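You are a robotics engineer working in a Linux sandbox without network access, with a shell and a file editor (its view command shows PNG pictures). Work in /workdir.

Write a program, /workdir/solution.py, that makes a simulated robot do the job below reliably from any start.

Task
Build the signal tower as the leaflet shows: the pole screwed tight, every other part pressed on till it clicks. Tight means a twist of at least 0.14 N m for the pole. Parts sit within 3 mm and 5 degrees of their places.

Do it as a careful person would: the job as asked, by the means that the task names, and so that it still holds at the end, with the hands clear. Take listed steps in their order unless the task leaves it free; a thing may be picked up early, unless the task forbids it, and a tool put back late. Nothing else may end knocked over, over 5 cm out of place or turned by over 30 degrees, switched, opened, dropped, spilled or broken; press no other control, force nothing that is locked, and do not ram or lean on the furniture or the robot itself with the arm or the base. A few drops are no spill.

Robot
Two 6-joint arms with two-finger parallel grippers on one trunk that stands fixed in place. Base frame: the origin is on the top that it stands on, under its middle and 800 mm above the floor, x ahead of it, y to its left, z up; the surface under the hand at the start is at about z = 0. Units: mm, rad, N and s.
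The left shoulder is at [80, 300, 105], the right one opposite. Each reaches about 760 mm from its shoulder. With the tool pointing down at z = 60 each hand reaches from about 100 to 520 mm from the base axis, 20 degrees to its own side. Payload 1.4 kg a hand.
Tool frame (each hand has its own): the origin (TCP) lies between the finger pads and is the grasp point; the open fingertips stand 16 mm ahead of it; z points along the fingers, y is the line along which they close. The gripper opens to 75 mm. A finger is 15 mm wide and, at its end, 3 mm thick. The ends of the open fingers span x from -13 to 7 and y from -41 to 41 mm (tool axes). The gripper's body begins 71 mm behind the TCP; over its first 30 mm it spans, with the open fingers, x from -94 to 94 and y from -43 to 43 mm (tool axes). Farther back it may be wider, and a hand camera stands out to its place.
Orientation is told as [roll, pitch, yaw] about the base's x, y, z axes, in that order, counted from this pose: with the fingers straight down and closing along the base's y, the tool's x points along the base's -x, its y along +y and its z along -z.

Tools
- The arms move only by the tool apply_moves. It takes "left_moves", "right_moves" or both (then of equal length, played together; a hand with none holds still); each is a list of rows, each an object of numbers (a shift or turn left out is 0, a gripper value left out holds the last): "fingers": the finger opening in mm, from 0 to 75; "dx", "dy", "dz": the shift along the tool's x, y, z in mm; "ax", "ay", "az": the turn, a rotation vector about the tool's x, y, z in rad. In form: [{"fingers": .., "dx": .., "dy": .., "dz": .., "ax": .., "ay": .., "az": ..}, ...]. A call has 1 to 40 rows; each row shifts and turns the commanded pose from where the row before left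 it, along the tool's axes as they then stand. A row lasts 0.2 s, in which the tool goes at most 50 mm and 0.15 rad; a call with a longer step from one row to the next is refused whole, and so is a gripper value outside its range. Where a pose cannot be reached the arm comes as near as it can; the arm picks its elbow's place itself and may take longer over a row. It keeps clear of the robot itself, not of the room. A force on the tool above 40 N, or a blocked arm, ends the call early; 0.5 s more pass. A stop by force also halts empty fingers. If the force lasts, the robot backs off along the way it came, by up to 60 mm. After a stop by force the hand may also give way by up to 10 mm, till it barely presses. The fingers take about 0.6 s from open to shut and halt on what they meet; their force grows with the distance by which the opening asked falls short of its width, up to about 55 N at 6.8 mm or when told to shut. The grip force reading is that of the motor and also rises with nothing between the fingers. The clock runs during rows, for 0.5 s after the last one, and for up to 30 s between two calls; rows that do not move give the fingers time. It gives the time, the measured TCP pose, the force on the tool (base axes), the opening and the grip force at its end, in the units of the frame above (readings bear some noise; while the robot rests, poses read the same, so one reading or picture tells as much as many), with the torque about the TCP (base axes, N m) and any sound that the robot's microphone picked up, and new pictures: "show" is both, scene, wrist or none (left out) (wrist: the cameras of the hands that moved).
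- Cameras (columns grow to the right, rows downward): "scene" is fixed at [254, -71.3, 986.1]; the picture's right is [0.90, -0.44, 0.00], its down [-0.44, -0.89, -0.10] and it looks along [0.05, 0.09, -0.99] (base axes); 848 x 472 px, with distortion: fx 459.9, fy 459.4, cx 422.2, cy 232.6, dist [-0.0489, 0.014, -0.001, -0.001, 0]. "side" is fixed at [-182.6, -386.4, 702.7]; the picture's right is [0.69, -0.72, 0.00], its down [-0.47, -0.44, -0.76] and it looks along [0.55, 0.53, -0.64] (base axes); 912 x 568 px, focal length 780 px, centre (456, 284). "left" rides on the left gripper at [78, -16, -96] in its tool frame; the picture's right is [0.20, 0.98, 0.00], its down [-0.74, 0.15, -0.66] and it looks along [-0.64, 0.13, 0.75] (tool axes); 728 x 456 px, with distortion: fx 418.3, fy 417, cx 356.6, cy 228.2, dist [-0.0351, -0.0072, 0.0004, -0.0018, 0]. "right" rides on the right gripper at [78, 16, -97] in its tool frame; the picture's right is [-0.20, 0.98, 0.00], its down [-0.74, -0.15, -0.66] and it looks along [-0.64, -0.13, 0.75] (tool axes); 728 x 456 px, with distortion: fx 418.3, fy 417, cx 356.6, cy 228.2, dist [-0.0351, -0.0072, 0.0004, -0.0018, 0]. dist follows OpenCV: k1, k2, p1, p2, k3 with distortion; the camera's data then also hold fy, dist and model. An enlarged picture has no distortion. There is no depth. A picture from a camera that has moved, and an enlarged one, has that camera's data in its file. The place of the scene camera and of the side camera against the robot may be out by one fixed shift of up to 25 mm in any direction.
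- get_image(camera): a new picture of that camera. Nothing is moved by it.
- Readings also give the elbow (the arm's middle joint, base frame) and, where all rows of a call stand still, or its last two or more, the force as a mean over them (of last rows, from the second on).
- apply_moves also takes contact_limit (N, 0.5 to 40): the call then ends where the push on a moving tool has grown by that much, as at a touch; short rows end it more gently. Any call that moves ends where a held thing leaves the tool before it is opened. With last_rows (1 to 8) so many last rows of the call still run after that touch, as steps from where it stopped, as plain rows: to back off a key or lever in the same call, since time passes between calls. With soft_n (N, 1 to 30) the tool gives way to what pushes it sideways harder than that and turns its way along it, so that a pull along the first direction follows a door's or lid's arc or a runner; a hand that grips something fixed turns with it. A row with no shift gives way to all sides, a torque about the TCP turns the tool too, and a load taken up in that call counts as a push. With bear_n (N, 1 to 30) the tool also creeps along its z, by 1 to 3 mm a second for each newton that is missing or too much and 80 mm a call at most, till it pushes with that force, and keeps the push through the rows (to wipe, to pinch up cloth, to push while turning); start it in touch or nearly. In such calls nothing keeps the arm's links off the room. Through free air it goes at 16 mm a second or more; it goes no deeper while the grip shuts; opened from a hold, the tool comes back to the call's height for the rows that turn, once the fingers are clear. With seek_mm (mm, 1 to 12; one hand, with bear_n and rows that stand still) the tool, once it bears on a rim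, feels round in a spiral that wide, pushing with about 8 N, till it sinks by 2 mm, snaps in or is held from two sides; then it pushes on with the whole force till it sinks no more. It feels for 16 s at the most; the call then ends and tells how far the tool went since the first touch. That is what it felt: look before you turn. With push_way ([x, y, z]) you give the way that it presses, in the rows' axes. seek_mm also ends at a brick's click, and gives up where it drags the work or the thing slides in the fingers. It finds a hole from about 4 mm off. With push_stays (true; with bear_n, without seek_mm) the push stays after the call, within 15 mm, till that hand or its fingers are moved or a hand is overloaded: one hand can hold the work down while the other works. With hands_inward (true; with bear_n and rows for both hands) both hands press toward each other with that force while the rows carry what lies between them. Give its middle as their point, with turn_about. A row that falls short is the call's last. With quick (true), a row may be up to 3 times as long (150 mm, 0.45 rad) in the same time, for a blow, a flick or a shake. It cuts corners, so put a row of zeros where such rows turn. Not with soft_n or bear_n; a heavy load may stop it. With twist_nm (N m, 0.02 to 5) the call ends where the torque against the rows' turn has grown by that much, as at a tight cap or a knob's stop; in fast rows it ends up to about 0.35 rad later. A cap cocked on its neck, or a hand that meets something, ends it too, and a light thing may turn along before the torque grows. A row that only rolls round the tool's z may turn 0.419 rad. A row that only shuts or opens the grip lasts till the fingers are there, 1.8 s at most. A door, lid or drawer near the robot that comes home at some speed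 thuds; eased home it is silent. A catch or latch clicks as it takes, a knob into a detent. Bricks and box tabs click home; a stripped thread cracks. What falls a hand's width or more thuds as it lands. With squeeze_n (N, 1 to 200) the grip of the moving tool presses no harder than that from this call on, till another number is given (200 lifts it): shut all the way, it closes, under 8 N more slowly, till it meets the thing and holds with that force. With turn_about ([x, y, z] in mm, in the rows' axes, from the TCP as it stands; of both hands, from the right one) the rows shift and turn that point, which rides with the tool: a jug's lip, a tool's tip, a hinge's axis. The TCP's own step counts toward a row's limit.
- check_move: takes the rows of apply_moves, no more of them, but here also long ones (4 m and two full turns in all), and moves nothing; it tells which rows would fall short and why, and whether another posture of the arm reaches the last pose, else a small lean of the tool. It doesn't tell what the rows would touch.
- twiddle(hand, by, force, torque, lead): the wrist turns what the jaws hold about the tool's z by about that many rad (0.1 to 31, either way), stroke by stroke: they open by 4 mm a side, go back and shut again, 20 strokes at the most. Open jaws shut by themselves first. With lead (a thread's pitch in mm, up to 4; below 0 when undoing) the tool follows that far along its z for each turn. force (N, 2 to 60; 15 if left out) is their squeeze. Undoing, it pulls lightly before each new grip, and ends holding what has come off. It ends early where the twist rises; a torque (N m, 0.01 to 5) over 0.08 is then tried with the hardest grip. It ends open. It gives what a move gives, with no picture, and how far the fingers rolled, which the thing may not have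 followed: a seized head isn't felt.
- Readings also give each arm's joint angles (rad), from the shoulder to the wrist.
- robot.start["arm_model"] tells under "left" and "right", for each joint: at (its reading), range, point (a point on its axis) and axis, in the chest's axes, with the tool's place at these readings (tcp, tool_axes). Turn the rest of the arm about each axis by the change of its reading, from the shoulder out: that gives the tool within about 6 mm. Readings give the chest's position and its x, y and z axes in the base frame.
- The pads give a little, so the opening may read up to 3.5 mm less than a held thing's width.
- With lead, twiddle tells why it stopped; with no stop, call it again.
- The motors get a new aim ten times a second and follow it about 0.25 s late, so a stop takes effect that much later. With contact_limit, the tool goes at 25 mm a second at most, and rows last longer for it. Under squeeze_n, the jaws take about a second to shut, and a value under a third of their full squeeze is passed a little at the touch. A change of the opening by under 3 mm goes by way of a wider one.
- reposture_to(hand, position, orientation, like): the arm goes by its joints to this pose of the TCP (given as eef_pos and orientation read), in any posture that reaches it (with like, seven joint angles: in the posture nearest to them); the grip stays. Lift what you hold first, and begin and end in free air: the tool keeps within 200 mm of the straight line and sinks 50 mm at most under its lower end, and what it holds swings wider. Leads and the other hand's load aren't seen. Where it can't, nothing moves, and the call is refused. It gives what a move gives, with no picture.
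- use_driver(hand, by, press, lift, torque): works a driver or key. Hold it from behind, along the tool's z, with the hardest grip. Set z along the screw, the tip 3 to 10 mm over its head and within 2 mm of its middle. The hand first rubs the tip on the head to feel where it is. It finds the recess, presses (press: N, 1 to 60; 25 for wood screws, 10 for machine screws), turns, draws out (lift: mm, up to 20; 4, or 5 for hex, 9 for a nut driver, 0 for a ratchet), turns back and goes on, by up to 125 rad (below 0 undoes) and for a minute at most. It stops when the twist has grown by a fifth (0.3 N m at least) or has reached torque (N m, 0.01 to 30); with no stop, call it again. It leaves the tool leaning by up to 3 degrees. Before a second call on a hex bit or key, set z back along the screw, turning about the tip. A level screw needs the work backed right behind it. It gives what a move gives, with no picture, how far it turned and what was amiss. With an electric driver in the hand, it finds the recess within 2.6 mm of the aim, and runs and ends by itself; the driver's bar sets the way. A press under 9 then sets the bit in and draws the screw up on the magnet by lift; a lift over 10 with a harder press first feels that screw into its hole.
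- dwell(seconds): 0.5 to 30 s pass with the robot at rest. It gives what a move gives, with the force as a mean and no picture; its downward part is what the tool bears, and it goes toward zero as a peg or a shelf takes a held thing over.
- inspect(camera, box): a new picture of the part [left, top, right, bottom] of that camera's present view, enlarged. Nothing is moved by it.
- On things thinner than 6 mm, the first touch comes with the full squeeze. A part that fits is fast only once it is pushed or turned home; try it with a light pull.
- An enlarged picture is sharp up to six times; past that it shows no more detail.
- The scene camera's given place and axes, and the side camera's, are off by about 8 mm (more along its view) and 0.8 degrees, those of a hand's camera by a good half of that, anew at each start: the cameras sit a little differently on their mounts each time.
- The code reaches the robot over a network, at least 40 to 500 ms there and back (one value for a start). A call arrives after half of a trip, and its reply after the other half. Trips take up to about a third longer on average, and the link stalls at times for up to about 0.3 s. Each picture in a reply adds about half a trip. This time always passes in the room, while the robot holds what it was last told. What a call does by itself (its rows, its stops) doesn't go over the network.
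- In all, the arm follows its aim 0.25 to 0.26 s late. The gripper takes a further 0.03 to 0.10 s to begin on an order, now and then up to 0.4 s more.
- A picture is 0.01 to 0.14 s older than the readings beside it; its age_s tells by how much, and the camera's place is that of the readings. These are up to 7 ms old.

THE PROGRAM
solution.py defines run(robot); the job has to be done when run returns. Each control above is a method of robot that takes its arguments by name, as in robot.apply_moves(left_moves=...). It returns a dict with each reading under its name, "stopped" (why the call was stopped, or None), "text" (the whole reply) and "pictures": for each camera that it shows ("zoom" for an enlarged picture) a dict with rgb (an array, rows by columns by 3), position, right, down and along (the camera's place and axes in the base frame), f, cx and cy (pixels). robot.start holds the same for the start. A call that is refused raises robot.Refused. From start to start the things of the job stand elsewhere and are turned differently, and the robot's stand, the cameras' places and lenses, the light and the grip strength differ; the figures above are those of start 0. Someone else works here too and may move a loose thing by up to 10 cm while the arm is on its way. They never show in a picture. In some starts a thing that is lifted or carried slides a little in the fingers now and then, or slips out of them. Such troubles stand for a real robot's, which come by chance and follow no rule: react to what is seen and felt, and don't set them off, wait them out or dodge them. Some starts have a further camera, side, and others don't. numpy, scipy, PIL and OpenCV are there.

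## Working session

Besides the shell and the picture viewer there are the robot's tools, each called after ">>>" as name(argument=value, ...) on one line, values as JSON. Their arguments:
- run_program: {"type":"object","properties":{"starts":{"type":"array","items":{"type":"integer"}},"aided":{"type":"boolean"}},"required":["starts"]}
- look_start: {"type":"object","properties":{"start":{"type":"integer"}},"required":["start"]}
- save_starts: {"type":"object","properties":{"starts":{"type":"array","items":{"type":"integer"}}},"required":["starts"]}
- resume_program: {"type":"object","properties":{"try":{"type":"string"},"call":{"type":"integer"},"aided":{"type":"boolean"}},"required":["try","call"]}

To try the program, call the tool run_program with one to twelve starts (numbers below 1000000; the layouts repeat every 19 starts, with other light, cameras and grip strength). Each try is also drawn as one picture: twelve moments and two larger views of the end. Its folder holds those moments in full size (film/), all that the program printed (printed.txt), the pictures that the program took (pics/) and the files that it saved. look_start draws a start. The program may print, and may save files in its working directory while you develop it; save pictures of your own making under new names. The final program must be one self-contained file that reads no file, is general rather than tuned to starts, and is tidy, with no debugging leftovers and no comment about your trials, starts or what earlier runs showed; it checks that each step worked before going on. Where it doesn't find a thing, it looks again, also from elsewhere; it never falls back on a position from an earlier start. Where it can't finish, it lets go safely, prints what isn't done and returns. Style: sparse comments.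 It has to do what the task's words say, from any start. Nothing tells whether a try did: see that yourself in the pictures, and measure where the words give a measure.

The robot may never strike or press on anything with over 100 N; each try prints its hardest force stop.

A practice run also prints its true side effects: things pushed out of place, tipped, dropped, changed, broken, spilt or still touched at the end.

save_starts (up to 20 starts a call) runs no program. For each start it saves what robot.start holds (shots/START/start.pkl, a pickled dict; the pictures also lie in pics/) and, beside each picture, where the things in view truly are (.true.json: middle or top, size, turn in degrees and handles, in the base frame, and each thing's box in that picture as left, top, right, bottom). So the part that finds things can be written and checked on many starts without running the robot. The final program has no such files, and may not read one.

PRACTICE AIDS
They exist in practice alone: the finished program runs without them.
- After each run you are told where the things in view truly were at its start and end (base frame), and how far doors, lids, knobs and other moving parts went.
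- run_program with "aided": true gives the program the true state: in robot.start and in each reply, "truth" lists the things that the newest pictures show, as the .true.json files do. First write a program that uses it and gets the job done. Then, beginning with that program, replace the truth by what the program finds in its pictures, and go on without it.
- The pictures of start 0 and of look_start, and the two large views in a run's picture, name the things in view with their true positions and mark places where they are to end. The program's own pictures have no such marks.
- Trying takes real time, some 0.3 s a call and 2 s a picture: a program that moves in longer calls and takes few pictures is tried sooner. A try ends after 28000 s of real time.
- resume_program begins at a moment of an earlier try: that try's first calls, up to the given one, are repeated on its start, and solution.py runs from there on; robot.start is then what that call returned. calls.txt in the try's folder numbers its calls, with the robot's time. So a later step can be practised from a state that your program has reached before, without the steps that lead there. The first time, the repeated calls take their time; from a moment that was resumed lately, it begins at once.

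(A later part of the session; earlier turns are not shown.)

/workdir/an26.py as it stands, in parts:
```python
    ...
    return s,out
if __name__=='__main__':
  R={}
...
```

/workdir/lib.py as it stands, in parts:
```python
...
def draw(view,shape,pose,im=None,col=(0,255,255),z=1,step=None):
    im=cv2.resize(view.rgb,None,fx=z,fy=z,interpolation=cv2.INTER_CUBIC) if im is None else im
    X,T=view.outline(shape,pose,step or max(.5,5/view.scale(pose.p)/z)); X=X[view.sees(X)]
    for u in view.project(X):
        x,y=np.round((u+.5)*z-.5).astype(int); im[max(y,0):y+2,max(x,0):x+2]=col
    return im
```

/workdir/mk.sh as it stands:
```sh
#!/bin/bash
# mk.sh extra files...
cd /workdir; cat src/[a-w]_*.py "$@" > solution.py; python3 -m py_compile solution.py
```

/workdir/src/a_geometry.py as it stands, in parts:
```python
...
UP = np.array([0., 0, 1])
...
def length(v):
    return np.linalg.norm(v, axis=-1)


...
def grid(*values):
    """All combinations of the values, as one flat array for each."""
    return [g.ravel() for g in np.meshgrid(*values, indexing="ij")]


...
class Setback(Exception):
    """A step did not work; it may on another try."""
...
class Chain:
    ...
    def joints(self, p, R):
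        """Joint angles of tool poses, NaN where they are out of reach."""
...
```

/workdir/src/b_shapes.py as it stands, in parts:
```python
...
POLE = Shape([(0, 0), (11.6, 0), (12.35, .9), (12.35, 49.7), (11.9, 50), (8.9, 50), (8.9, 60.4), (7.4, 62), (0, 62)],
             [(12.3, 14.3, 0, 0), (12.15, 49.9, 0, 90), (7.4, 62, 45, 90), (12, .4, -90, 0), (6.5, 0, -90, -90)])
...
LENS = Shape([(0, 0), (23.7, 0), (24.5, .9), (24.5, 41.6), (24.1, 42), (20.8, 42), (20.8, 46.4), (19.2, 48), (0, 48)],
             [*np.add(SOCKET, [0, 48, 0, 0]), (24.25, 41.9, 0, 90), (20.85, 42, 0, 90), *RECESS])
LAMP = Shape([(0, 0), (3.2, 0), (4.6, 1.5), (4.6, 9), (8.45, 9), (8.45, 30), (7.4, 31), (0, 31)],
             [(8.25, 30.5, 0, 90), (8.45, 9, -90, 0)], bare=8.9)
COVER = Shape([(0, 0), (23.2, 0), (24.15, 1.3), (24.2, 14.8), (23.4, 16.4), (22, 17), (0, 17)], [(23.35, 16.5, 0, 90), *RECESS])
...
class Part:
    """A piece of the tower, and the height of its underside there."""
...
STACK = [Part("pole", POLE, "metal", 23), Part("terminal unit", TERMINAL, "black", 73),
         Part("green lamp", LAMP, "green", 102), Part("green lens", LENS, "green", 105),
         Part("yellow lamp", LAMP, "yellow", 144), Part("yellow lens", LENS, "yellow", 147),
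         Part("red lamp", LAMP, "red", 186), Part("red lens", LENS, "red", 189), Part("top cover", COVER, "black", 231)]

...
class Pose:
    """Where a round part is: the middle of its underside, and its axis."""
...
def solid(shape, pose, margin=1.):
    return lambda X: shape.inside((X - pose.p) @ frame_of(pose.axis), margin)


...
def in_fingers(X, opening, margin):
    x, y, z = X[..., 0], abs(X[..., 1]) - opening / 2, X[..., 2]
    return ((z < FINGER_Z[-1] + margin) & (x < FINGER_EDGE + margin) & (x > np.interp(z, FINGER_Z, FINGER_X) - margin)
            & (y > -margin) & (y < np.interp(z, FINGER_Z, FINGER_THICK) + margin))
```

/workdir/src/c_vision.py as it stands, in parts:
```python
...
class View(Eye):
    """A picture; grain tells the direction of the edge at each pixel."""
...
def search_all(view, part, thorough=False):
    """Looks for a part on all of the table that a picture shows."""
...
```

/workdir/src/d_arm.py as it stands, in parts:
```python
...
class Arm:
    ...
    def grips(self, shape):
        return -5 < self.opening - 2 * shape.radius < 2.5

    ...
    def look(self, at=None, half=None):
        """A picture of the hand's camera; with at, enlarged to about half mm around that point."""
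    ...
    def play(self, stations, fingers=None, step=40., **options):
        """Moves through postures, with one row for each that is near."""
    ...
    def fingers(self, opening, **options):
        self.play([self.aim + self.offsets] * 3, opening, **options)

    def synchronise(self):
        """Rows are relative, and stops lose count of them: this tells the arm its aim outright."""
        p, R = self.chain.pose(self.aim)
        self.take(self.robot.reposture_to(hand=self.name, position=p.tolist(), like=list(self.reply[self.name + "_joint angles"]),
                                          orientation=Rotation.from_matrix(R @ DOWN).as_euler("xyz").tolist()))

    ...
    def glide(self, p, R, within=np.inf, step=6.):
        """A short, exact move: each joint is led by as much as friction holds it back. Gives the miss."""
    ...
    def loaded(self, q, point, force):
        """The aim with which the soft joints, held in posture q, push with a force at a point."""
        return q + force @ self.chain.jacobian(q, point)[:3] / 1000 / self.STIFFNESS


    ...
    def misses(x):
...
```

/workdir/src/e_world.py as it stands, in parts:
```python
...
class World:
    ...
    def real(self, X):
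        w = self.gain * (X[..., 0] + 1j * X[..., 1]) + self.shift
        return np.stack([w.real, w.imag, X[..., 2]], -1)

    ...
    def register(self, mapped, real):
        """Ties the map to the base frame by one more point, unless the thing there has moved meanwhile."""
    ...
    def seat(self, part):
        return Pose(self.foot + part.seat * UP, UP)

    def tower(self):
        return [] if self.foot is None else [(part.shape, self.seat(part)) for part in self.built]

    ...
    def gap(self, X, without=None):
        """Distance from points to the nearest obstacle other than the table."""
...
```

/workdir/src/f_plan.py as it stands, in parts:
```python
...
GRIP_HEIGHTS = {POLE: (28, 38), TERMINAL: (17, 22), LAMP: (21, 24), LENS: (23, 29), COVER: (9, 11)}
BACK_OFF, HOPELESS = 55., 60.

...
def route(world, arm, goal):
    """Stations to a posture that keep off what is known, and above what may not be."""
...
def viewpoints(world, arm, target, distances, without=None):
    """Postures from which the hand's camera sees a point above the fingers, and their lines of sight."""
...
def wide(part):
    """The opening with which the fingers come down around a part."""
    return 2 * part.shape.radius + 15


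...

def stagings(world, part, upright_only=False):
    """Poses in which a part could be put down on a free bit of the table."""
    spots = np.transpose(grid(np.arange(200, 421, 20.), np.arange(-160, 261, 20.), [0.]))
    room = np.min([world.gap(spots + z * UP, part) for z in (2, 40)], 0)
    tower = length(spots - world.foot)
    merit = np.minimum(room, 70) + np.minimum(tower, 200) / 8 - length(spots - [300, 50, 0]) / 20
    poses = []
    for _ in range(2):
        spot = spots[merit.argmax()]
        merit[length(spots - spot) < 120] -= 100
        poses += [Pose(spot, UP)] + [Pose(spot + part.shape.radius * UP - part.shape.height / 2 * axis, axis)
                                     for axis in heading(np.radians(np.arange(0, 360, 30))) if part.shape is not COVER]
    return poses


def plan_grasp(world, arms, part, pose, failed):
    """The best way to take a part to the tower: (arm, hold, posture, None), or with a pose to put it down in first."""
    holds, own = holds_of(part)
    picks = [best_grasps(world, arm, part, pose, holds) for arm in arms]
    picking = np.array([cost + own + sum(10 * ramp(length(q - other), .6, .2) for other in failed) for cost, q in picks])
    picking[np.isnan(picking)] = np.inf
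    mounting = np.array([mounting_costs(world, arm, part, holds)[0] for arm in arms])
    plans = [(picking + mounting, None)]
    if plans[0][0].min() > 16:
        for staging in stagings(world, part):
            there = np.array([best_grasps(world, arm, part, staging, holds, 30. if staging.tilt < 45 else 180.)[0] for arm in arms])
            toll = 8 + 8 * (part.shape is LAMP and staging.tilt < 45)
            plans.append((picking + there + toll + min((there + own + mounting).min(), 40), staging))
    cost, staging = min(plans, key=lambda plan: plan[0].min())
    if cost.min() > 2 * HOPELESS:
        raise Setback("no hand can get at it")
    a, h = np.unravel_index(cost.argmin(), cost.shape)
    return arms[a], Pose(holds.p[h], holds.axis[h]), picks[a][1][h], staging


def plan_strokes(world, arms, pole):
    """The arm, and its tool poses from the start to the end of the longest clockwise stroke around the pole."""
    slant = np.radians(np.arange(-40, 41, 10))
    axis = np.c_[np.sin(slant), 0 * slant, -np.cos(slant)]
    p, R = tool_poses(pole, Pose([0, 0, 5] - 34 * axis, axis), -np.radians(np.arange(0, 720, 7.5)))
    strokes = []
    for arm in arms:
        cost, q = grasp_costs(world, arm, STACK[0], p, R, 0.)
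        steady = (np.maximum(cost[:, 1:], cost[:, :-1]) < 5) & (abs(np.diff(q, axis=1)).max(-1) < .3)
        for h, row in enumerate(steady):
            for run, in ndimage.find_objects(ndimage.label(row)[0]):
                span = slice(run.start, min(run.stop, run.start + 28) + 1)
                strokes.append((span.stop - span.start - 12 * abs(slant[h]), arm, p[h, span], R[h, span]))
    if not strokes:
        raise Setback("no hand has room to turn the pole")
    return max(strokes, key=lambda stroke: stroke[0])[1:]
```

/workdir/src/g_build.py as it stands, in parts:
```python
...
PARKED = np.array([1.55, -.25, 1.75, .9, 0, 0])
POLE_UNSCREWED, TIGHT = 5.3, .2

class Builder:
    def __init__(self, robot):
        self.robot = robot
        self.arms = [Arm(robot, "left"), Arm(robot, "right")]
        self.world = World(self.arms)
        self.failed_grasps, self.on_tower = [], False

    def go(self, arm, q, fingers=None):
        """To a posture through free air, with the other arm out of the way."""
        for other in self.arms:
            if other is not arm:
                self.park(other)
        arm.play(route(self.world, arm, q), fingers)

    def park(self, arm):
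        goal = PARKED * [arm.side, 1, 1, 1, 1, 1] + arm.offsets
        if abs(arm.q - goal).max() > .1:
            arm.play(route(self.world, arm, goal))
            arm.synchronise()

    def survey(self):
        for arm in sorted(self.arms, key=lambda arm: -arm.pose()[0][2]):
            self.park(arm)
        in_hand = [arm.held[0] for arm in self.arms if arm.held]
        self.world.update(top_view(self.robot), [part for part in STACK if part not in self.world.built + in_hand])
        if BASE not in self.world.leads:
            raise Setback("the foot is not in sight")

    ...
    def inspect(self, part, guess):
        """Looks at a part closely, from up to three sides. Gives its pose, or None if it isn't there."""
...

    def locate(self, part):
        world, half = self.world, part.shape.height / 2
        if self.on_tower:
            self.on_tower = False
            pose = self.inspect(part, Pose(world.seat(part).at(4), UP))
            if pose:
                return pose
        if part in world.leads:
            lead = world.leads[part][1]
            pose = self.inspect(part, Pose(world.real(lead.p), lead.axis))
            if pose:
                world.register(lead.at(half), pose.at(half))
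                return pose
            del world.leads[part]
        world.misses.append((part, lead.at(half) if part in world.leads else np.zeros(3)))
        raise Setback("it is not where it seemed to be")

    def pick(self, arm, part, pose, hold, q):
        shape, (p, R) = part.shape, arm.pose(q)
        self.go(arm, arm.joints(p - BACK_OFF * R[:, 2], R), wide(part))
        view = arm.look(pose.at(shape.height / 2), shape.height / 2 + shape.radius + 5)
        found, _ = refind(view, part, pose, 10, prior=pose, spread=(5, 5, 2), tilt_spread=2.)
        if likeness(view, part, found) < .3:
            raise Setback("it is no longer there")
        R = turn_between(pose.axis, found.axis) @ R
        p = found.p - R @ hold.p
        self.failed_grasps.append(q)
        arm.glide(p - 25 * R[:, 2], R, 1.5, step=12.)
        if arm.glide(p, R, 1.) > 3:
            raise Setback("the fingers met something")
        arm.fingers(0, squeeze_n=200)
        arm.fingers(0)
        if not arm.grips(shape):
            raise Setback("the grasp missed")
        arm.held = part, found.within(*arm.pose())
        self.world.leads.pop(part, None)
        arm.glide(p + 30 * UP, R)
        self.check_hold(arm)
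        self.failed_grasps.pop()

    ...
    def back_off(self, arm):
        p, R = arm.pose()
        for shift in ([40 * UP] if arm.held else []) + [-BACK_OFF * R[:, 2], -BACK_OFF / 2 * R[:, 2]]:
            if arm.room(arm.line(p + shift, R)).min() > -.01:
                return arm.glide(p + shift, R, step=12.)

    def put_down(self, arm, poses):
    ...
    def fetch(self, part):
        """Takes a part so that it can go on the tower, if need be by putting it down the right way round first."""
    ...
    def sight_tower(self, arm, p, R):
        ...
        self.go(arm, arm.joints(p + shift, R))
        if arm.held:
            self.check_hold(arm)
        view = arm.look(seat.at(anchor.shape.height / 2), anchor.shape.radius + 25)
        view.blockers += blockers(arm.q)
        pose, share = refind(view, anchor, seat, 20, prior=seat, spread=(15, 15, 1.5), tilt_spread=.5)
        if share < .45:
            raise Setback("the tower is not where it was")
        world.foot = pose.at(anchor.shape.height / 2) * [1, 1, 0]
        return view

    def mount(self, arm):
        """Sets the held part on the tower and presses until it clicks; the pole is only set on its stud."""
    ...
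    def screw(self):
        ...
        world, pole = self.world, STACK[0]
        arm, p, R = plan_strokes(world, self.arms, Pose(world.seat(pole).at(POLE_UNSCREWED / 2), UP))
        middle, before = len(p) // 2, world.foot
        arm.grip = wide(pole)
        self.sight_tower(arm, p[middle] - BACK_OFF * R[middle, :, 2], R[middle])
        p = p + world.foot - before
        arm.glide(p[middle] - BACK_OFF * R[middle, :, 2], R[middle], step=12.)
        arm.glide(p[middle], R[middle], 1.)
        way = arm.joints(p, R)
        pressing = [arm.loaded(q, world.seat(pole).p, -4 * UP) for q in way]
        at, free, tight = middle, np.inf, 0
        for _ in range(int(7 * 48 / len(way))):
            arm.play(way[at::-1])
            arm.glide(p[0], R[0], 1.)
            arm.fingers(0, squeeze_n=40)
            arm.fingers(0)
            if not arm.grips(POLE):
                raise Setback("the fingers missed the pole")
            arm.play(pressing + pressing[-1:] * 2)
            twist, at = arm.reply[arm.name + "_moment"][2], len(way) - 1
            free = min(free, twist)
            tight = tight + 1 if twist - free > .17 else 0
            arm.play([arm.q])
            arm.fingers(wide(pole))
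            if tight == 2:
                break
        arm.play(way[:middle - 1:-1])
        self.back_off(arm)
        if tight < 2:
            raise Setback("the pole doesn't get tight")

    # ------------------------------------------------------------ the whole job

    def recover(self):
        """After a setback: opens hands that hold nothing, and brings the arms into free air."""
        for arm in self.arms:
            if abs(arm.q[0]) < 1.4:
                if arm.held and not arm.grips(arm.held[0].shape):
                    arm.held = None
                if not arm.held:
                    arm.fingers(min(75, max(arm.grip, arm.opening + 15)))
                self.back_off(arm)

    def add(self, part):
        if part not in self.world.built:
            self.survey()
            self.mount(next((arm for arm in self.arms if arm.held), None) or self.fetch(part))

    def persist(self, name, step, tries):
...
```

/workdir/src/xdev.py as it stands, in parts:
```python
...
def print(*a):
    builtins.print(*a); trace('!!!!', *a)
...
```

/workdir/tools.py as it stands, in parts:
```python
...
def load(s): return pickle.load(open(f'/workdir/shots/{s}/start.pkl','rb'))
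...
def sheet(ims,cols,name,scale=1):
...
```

View /workdir/runs/018_start0/film.png

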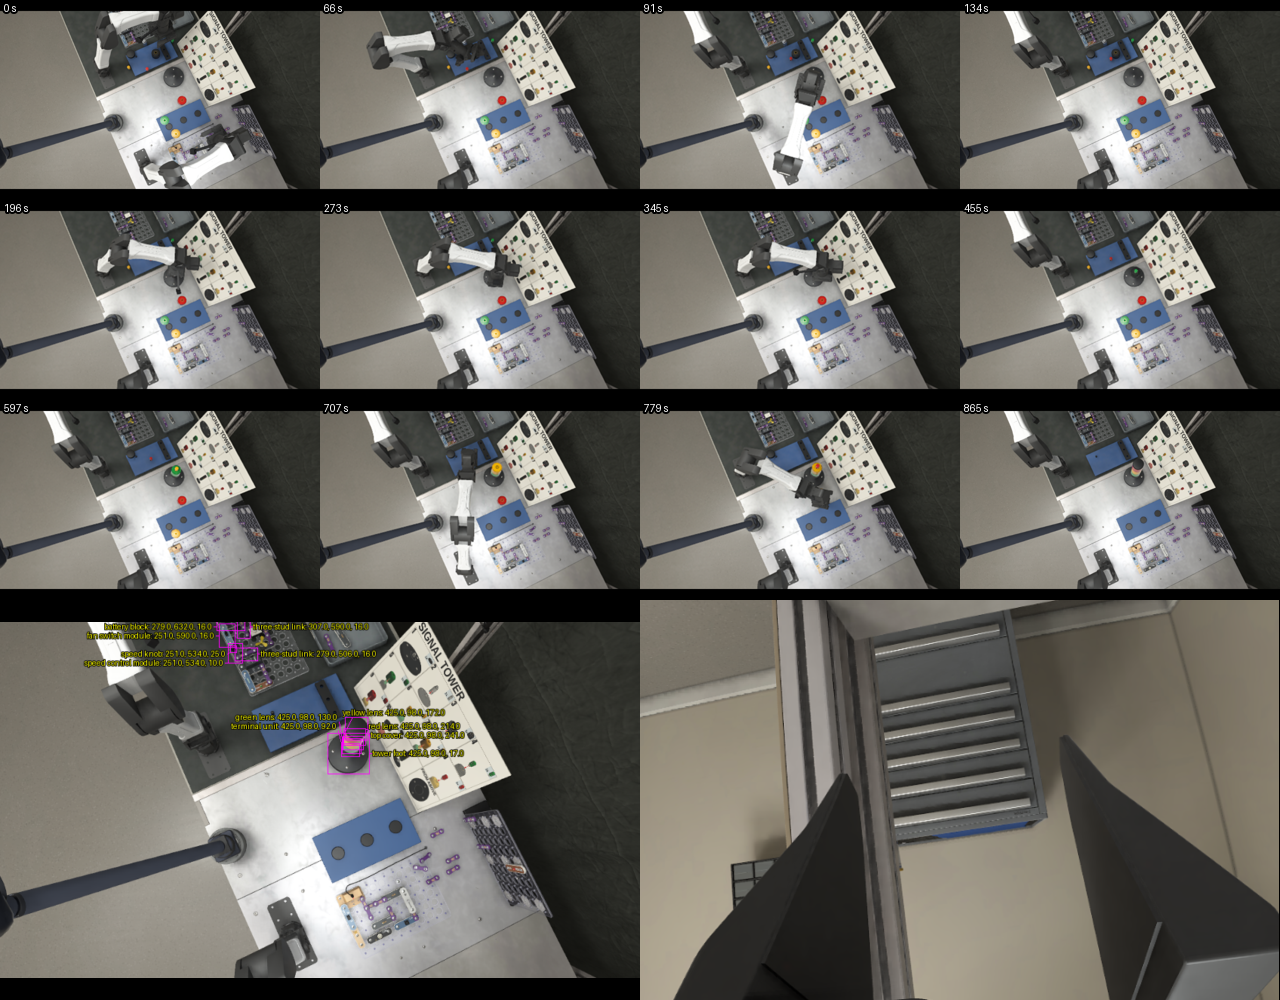

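```bash
cd /workdir; sed -n 103,110p runs/018_start0/calls.txt | cut -c1-700; sed -n 128,136p runs/018_start0/trace.txt | cut -c1-150
```

```text
103 199.3 s apply_moves
104 200.7 s apply_moves
105 206.9 s apply_moves
106 207.9 s apply_moves
107 209.6 s apply_moves
108 215.4 s apply_moves
109 216.4 s apply_moves
110 217.5 s apply_moves
  #155 318s l screw<persist [422.6  96.   63.3] lag [-1 -3  8 -9  0 -2] F [-3.2, 2.8, 0.5] Mz 0.0 op 23.6 32.5  
  #156 320s l screw<persist [424.7  95.   65.5] lag [ -1  -7  23 -14   0  -2] F [-0.3, 1.8, -0.4] Mz 0.0 op 39.8 0.1  
  #157 326s l screw<persist [425.1  89.1  63.5] lag [  4 -28  39 -15   8  12] F [1.2, 0.0, 0.2] Mz 0.0 op 39.8 0.0  
  #158 327s l screw<persist [426.7  90.8  63.7] lag [  5 -38  53 -25  10   6] F [1.4, -0.7, 0.5] Mz 0.03 op 39.8 0.1  
  #159 328s l screw<persist [424.9  90.8  63.6] lag [  2 -32  43 -22   8   0] F [1.5, -1.0, 0.4] Mz 0.0 op 39.8 0.0  
  #160 329s l screw<persist [425.3  91.9  63.5] lag [  4 -32  42 -21   8   5] F [0.7, -0.8, 0.5] Mz -0.02 op 39.8 0.1  
  #161 330s l screw<persist [425.2  91.6  63.5] lag [ -1 -31  42 -21   8   6] F [0.7, -0.2, -1.6] Mz -0.01 op 39.8 0.1  
  #162 332s l screw<persist [420.2  94.1  63.7] lag [  0 -31  42 -44   8   6] F [1.0, -0.4, 0.6] Mz -0.03 op 23.8 32.6  
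  #163 333s l screw<persist [420.2  94.1  63.7] lag [  0 -31  42 -44   8   6] F [0.9, -0.9, -0.2] Mz -0.05 op 23.8 32.6  
```

```bash
cd /workdir; python - <<'E'
import re
def sub(f,a,b):
    s=open(f).read(); assert s.count(a)==1,(f,a,s.count(a)); open(f,'w').write(s.replace(a,b))
sub('src/b_shapes.py','''         Part("green lamp", LAMP, "green", 102), Part("green lens", LENS, "green", 105),
         Part("yellow lamp", LAMP, "yellow", 144), Part("yellow lens", LENS, "yellow", 147),
         Part("red lamp", LAMP, "red", 186), Part("red lens", LENS, "red", 189), Part("top cover", COVER, "black", 231)]''',
'''         Part("green lamp", LAMP, "green", 102.5), Part("green lens", LENS, "green", 106),
         Part("yellow lamp", LAMP, "yellow", 144.5), Part("yellow lens", LENS, "yellow", 148),
         Part("red lamp", LAMP, "red", 186.5), Part("red lens", LENS, "red", 190), Part("top cover", COVER, "black", 232)]''')
g='src/g_build.py'
sub(g,'''        arm.play(route(self.world, arm, q), fingers)

''','''        arm.play(route(self.world, arm, q), fingers)
        arm.synchronise()

''')
s=open(g).read()
a=s.index('    def locate(self, part):'); b=s.index('    def pick(')
s=s[:a]+'''    def sweep(self, part):
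        """Looks over the table with the hands' cameras, first where the tower hides it from above."""
        world, half = self.world, part.shape.height / 2
        spots = [world.foot + [20, 90, 0], world.foot + [20, -90, 0], *np.transpose(grid((400., 220.), (280, 60, -160), [0]))]
        for spot in spots:
            options = [(sight[2] + .1 * length(q - arm.q), arm, q) for arm in self.arms
                       for q, sight in zip(*viewpoints(world, arm, spot, (300, 380)))]
            if options:
                _, arm, q = min(options, key=lambda option: option[0])
                self.go(arm, q, 75)
                view = arm.look()
                view.blockers += [solid(*below) for below in world.tower()[1:]]
                for score, guess in search_all(view, part, thorough=True)[:1]:
                    pose = score > .35 and world.gap(guess.at(half), part) > -10 and self.inspect(part, guess)
                    if pose:
                        return pose

    def locate(self, part):
        world, half = self.world, part.shape.height / 2
        if self.on_tower:
            self.on_tower = False
            pose = self.inspect(part, Pose(world.seat(part).at(4), UP))
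            if pose:
                return pose
        _, lead = world.leads.get(part, (0, None))
        pose = lead and self.inspect(part, Pose(world.real(lead.p), lead.axis))
        if pose:
            world.register(lead.at(half), pose.at(half))
            return pose
        world.leads.pop(part, None)
        world.misses.append((part, lead.at(half) if lead else np.zeros(3)))
        pose = sum(missed is part for missed, _ in world.misses) % 3 == 0 and self.sweep(part)
        if not pose:
            raise Setback("it is not in sight")
        return pose

'''+s[b:]
a=s.index('        way = arm.joints(p, R)\n        pressing')
s=s[:a]+'''        way = arm.joints(p, R)
        pressing = [arm.loaded(q, world.seat(pole).p, -4 * UP) for q in way]
        at, twists, tight = middle, [], False
        while not tight and len(twists) * 2 * STROKE_STEP < 6 * 360:
            arm.play(way[at::-1])
            arm.synchronise()
            arm.glide(p[0], R[0], 1.)
            arm.fingers(0, squeeze_n=34 if len(twists) * 2 * STROKE_STEP < 4 * 360 else 50)
            arm.fingers(0)
            if not arm.grips(POLE):
                raise Setback("the fingers missed the pole")
            for at in range(2, len(way), 2):
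                arm.play(pressing[at - 1:at + 1])
                twists.append(arm.reply[arm.name + "_moment"][2])
                tight = len(twists) > 1 and min(twists[-2:]) > FREE_TWIST + TIGHT
                if tight:
                    break
            arm.play([arm.q])
            arm.fingers(wide(pole))
        arm.play(way[at:middle:1 if at < middle else -1].tolist() + [way[middle]])
        self.back_off(arm)
        if not tight:
            raise Setback("the pole doesn't get tight")

    # ------------------------------------------------------------ the whole job

    def recover(self):
        """After a setback: opens hands that hold nothing, and brings the arms into free air."""
        for arm in self.arms:
            if abs(arm.q[0]) < 1.4:
                if arm.held and not arm.grips(arm.held[0].shape):
                    arm.held = None
                if not arm.held:
                    arm.fingers(min(75, max(arm.grip, arm.opening + 15)))
                self.back_off(arm)

    def add(self, part):
        if part not in self.world.built:
            self.survey()
            self.mount(next((arm for arm in self.arms if arm.held), None) or self.fetch(part))

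    def stand_clear(self):
        for arm in self.arms:
            if arm.held:
                self.put_down(arm, stagings(self.world, arm.held[0]))
        for arm in self.arms:
            self.park(arm)

    def persist(self, name, step, tries):
        self.failed_grasps = []
        for _ in range(tries):
            try:
                if self.upset:
                    self.upset = False
                    self.recover()
                step()
                return True
            except (Setback, self.robot.Refused) as setback:
                print(f"{name}: {setback}")
                self.upset = True
        return False

    def build(self):
        steps = [("finding the foot", self.calibrate, 4)]
        steps += [(f"putting on the {part.name}", lambda part=part: self.add(part), 8) for part in STACK]
        steps.insert(2, ("screwing the pole tight", self.screw, 3))
        while steps and self.persist(*steps[0]):
            steps.pop(0)
        self.persist("standing clear", self.stand_clear, 3)
        print("Not done: " + ", ".join(name for name, _, _ in steps) if steps else "The tower is built.")


def run(robot):
    Builder(robot).build()
'''
s=s.replace('POLE_UNSCREWED, TIGHT = 5.3, .2','POLE_UNSCREWED, FREE_TWIST, TIGHT = 5.3, .03, .17').replace('self.failed_grasps, self.on_tower = [], False','self.failed_grasps, self.on_tower, self.upset = [], False, False')
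s=s.replace('        world.foot = pose.at(anchor.shape.height / 2) * [1, 1, 0]\n        return view\n','        world.foot = pose.at(anchor.shape.height / 2) * [1, 1, 0]\n')
open(g,'w').write(s)
f='src/f_plan.py'
sub(f,'BACK_OFF, HOPELESS = 55., 60.','BACK_OFF, HOPELESS, STROKE_STEP = 55., 60., 7.5')
sub(f,'np.arange(0, 720, 7.5)','np.arange(0, 720, STROKE_STEP)')
sub(f,'def stagings(world, part, upright_only=False):','def stagings(world, part):')
sub(f,' if part.shape is not COVER]',']')
sub(f,'toll = 8 + 8 * (part.shape is LAMP and staging.tilt < 45)','toll = 8 + 8 * (part.shape is (LAMP if staging.tilt < 45 else COVER))')
E
cat > see.py <<'E'
# usage: see.py RUNDIR n1 n2 ... [-c cols] [-z scale]  -> v/see.png
import sys; from lib import *
def views(d):
    out=[]; f=open(d+'/views.pkl','rb')
    while True:
        try: out.append(pickle.load(f))
        except Exception: return out
def marks(d):
    out={}; f=open(d+'/marks.pkl','rb')
    while True:
        try: n,s,p,a=pickle.load(f); out.setdefault(n,[]).append((globals()[s],Pose(p,a)))
        except Exception: return out
def getview(rec):
    tag,pic,t,R,extra=rec; pic=dict(pic); pic['rgb']=cv2.imdecode(pic['rgb'],1); v=View(pic,t,R); v.extra=extra; v.tag=tag
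    if 'pose' in extra:
        (p,Rt),o=extra['pose'],extra['opening']; v.blockers=[lambda X: in_fingers((X-p)@Rt,o,1.5)]
    return v
def rundir(k): return glob.glob(f'/workdir/runs/{int(k):03d}_*')[0] if '_' not in str(k) else glob.glob('/workdir/runs/%03d_start%s'%(int(k.split('_')[0]),k.split('_')[1]))[0]
if __name__=='__main__':
    a=sys.argv[1:]; cols,z,plain=2,1.,False
    if '-c' in a: i=a.index('-c'); cols=int(a[i+1]); del a[i:i+2]
    if '-z' in a: i=a.index('-z'); z=float(a[i+1]); del a[i:i+2]
    if '-p' in a: a.remove('-p'); plain=True
    ims=[]
    for x in a:
        if x.startswith('r'): d=rundir(x[1:]); V,M=views(d),marks(d); name=x; continue
        n=int(x); v=getview(V[n]); im=v.rgb.copy()
        for sh,pose in ([] if plain else M.get(n,[])): draw(v,sh,pose,im)
        cv2.putText(im,f'{name} {n} {v.tag}',(4,18),0,.6,(255,0,255),2); ims.append(im)
    sheet(ims,cols,'/workdir/v/see.png',z)
E
./mk.sh src/xdev.py; python -c "import solution"
```

```text
(no output)
```

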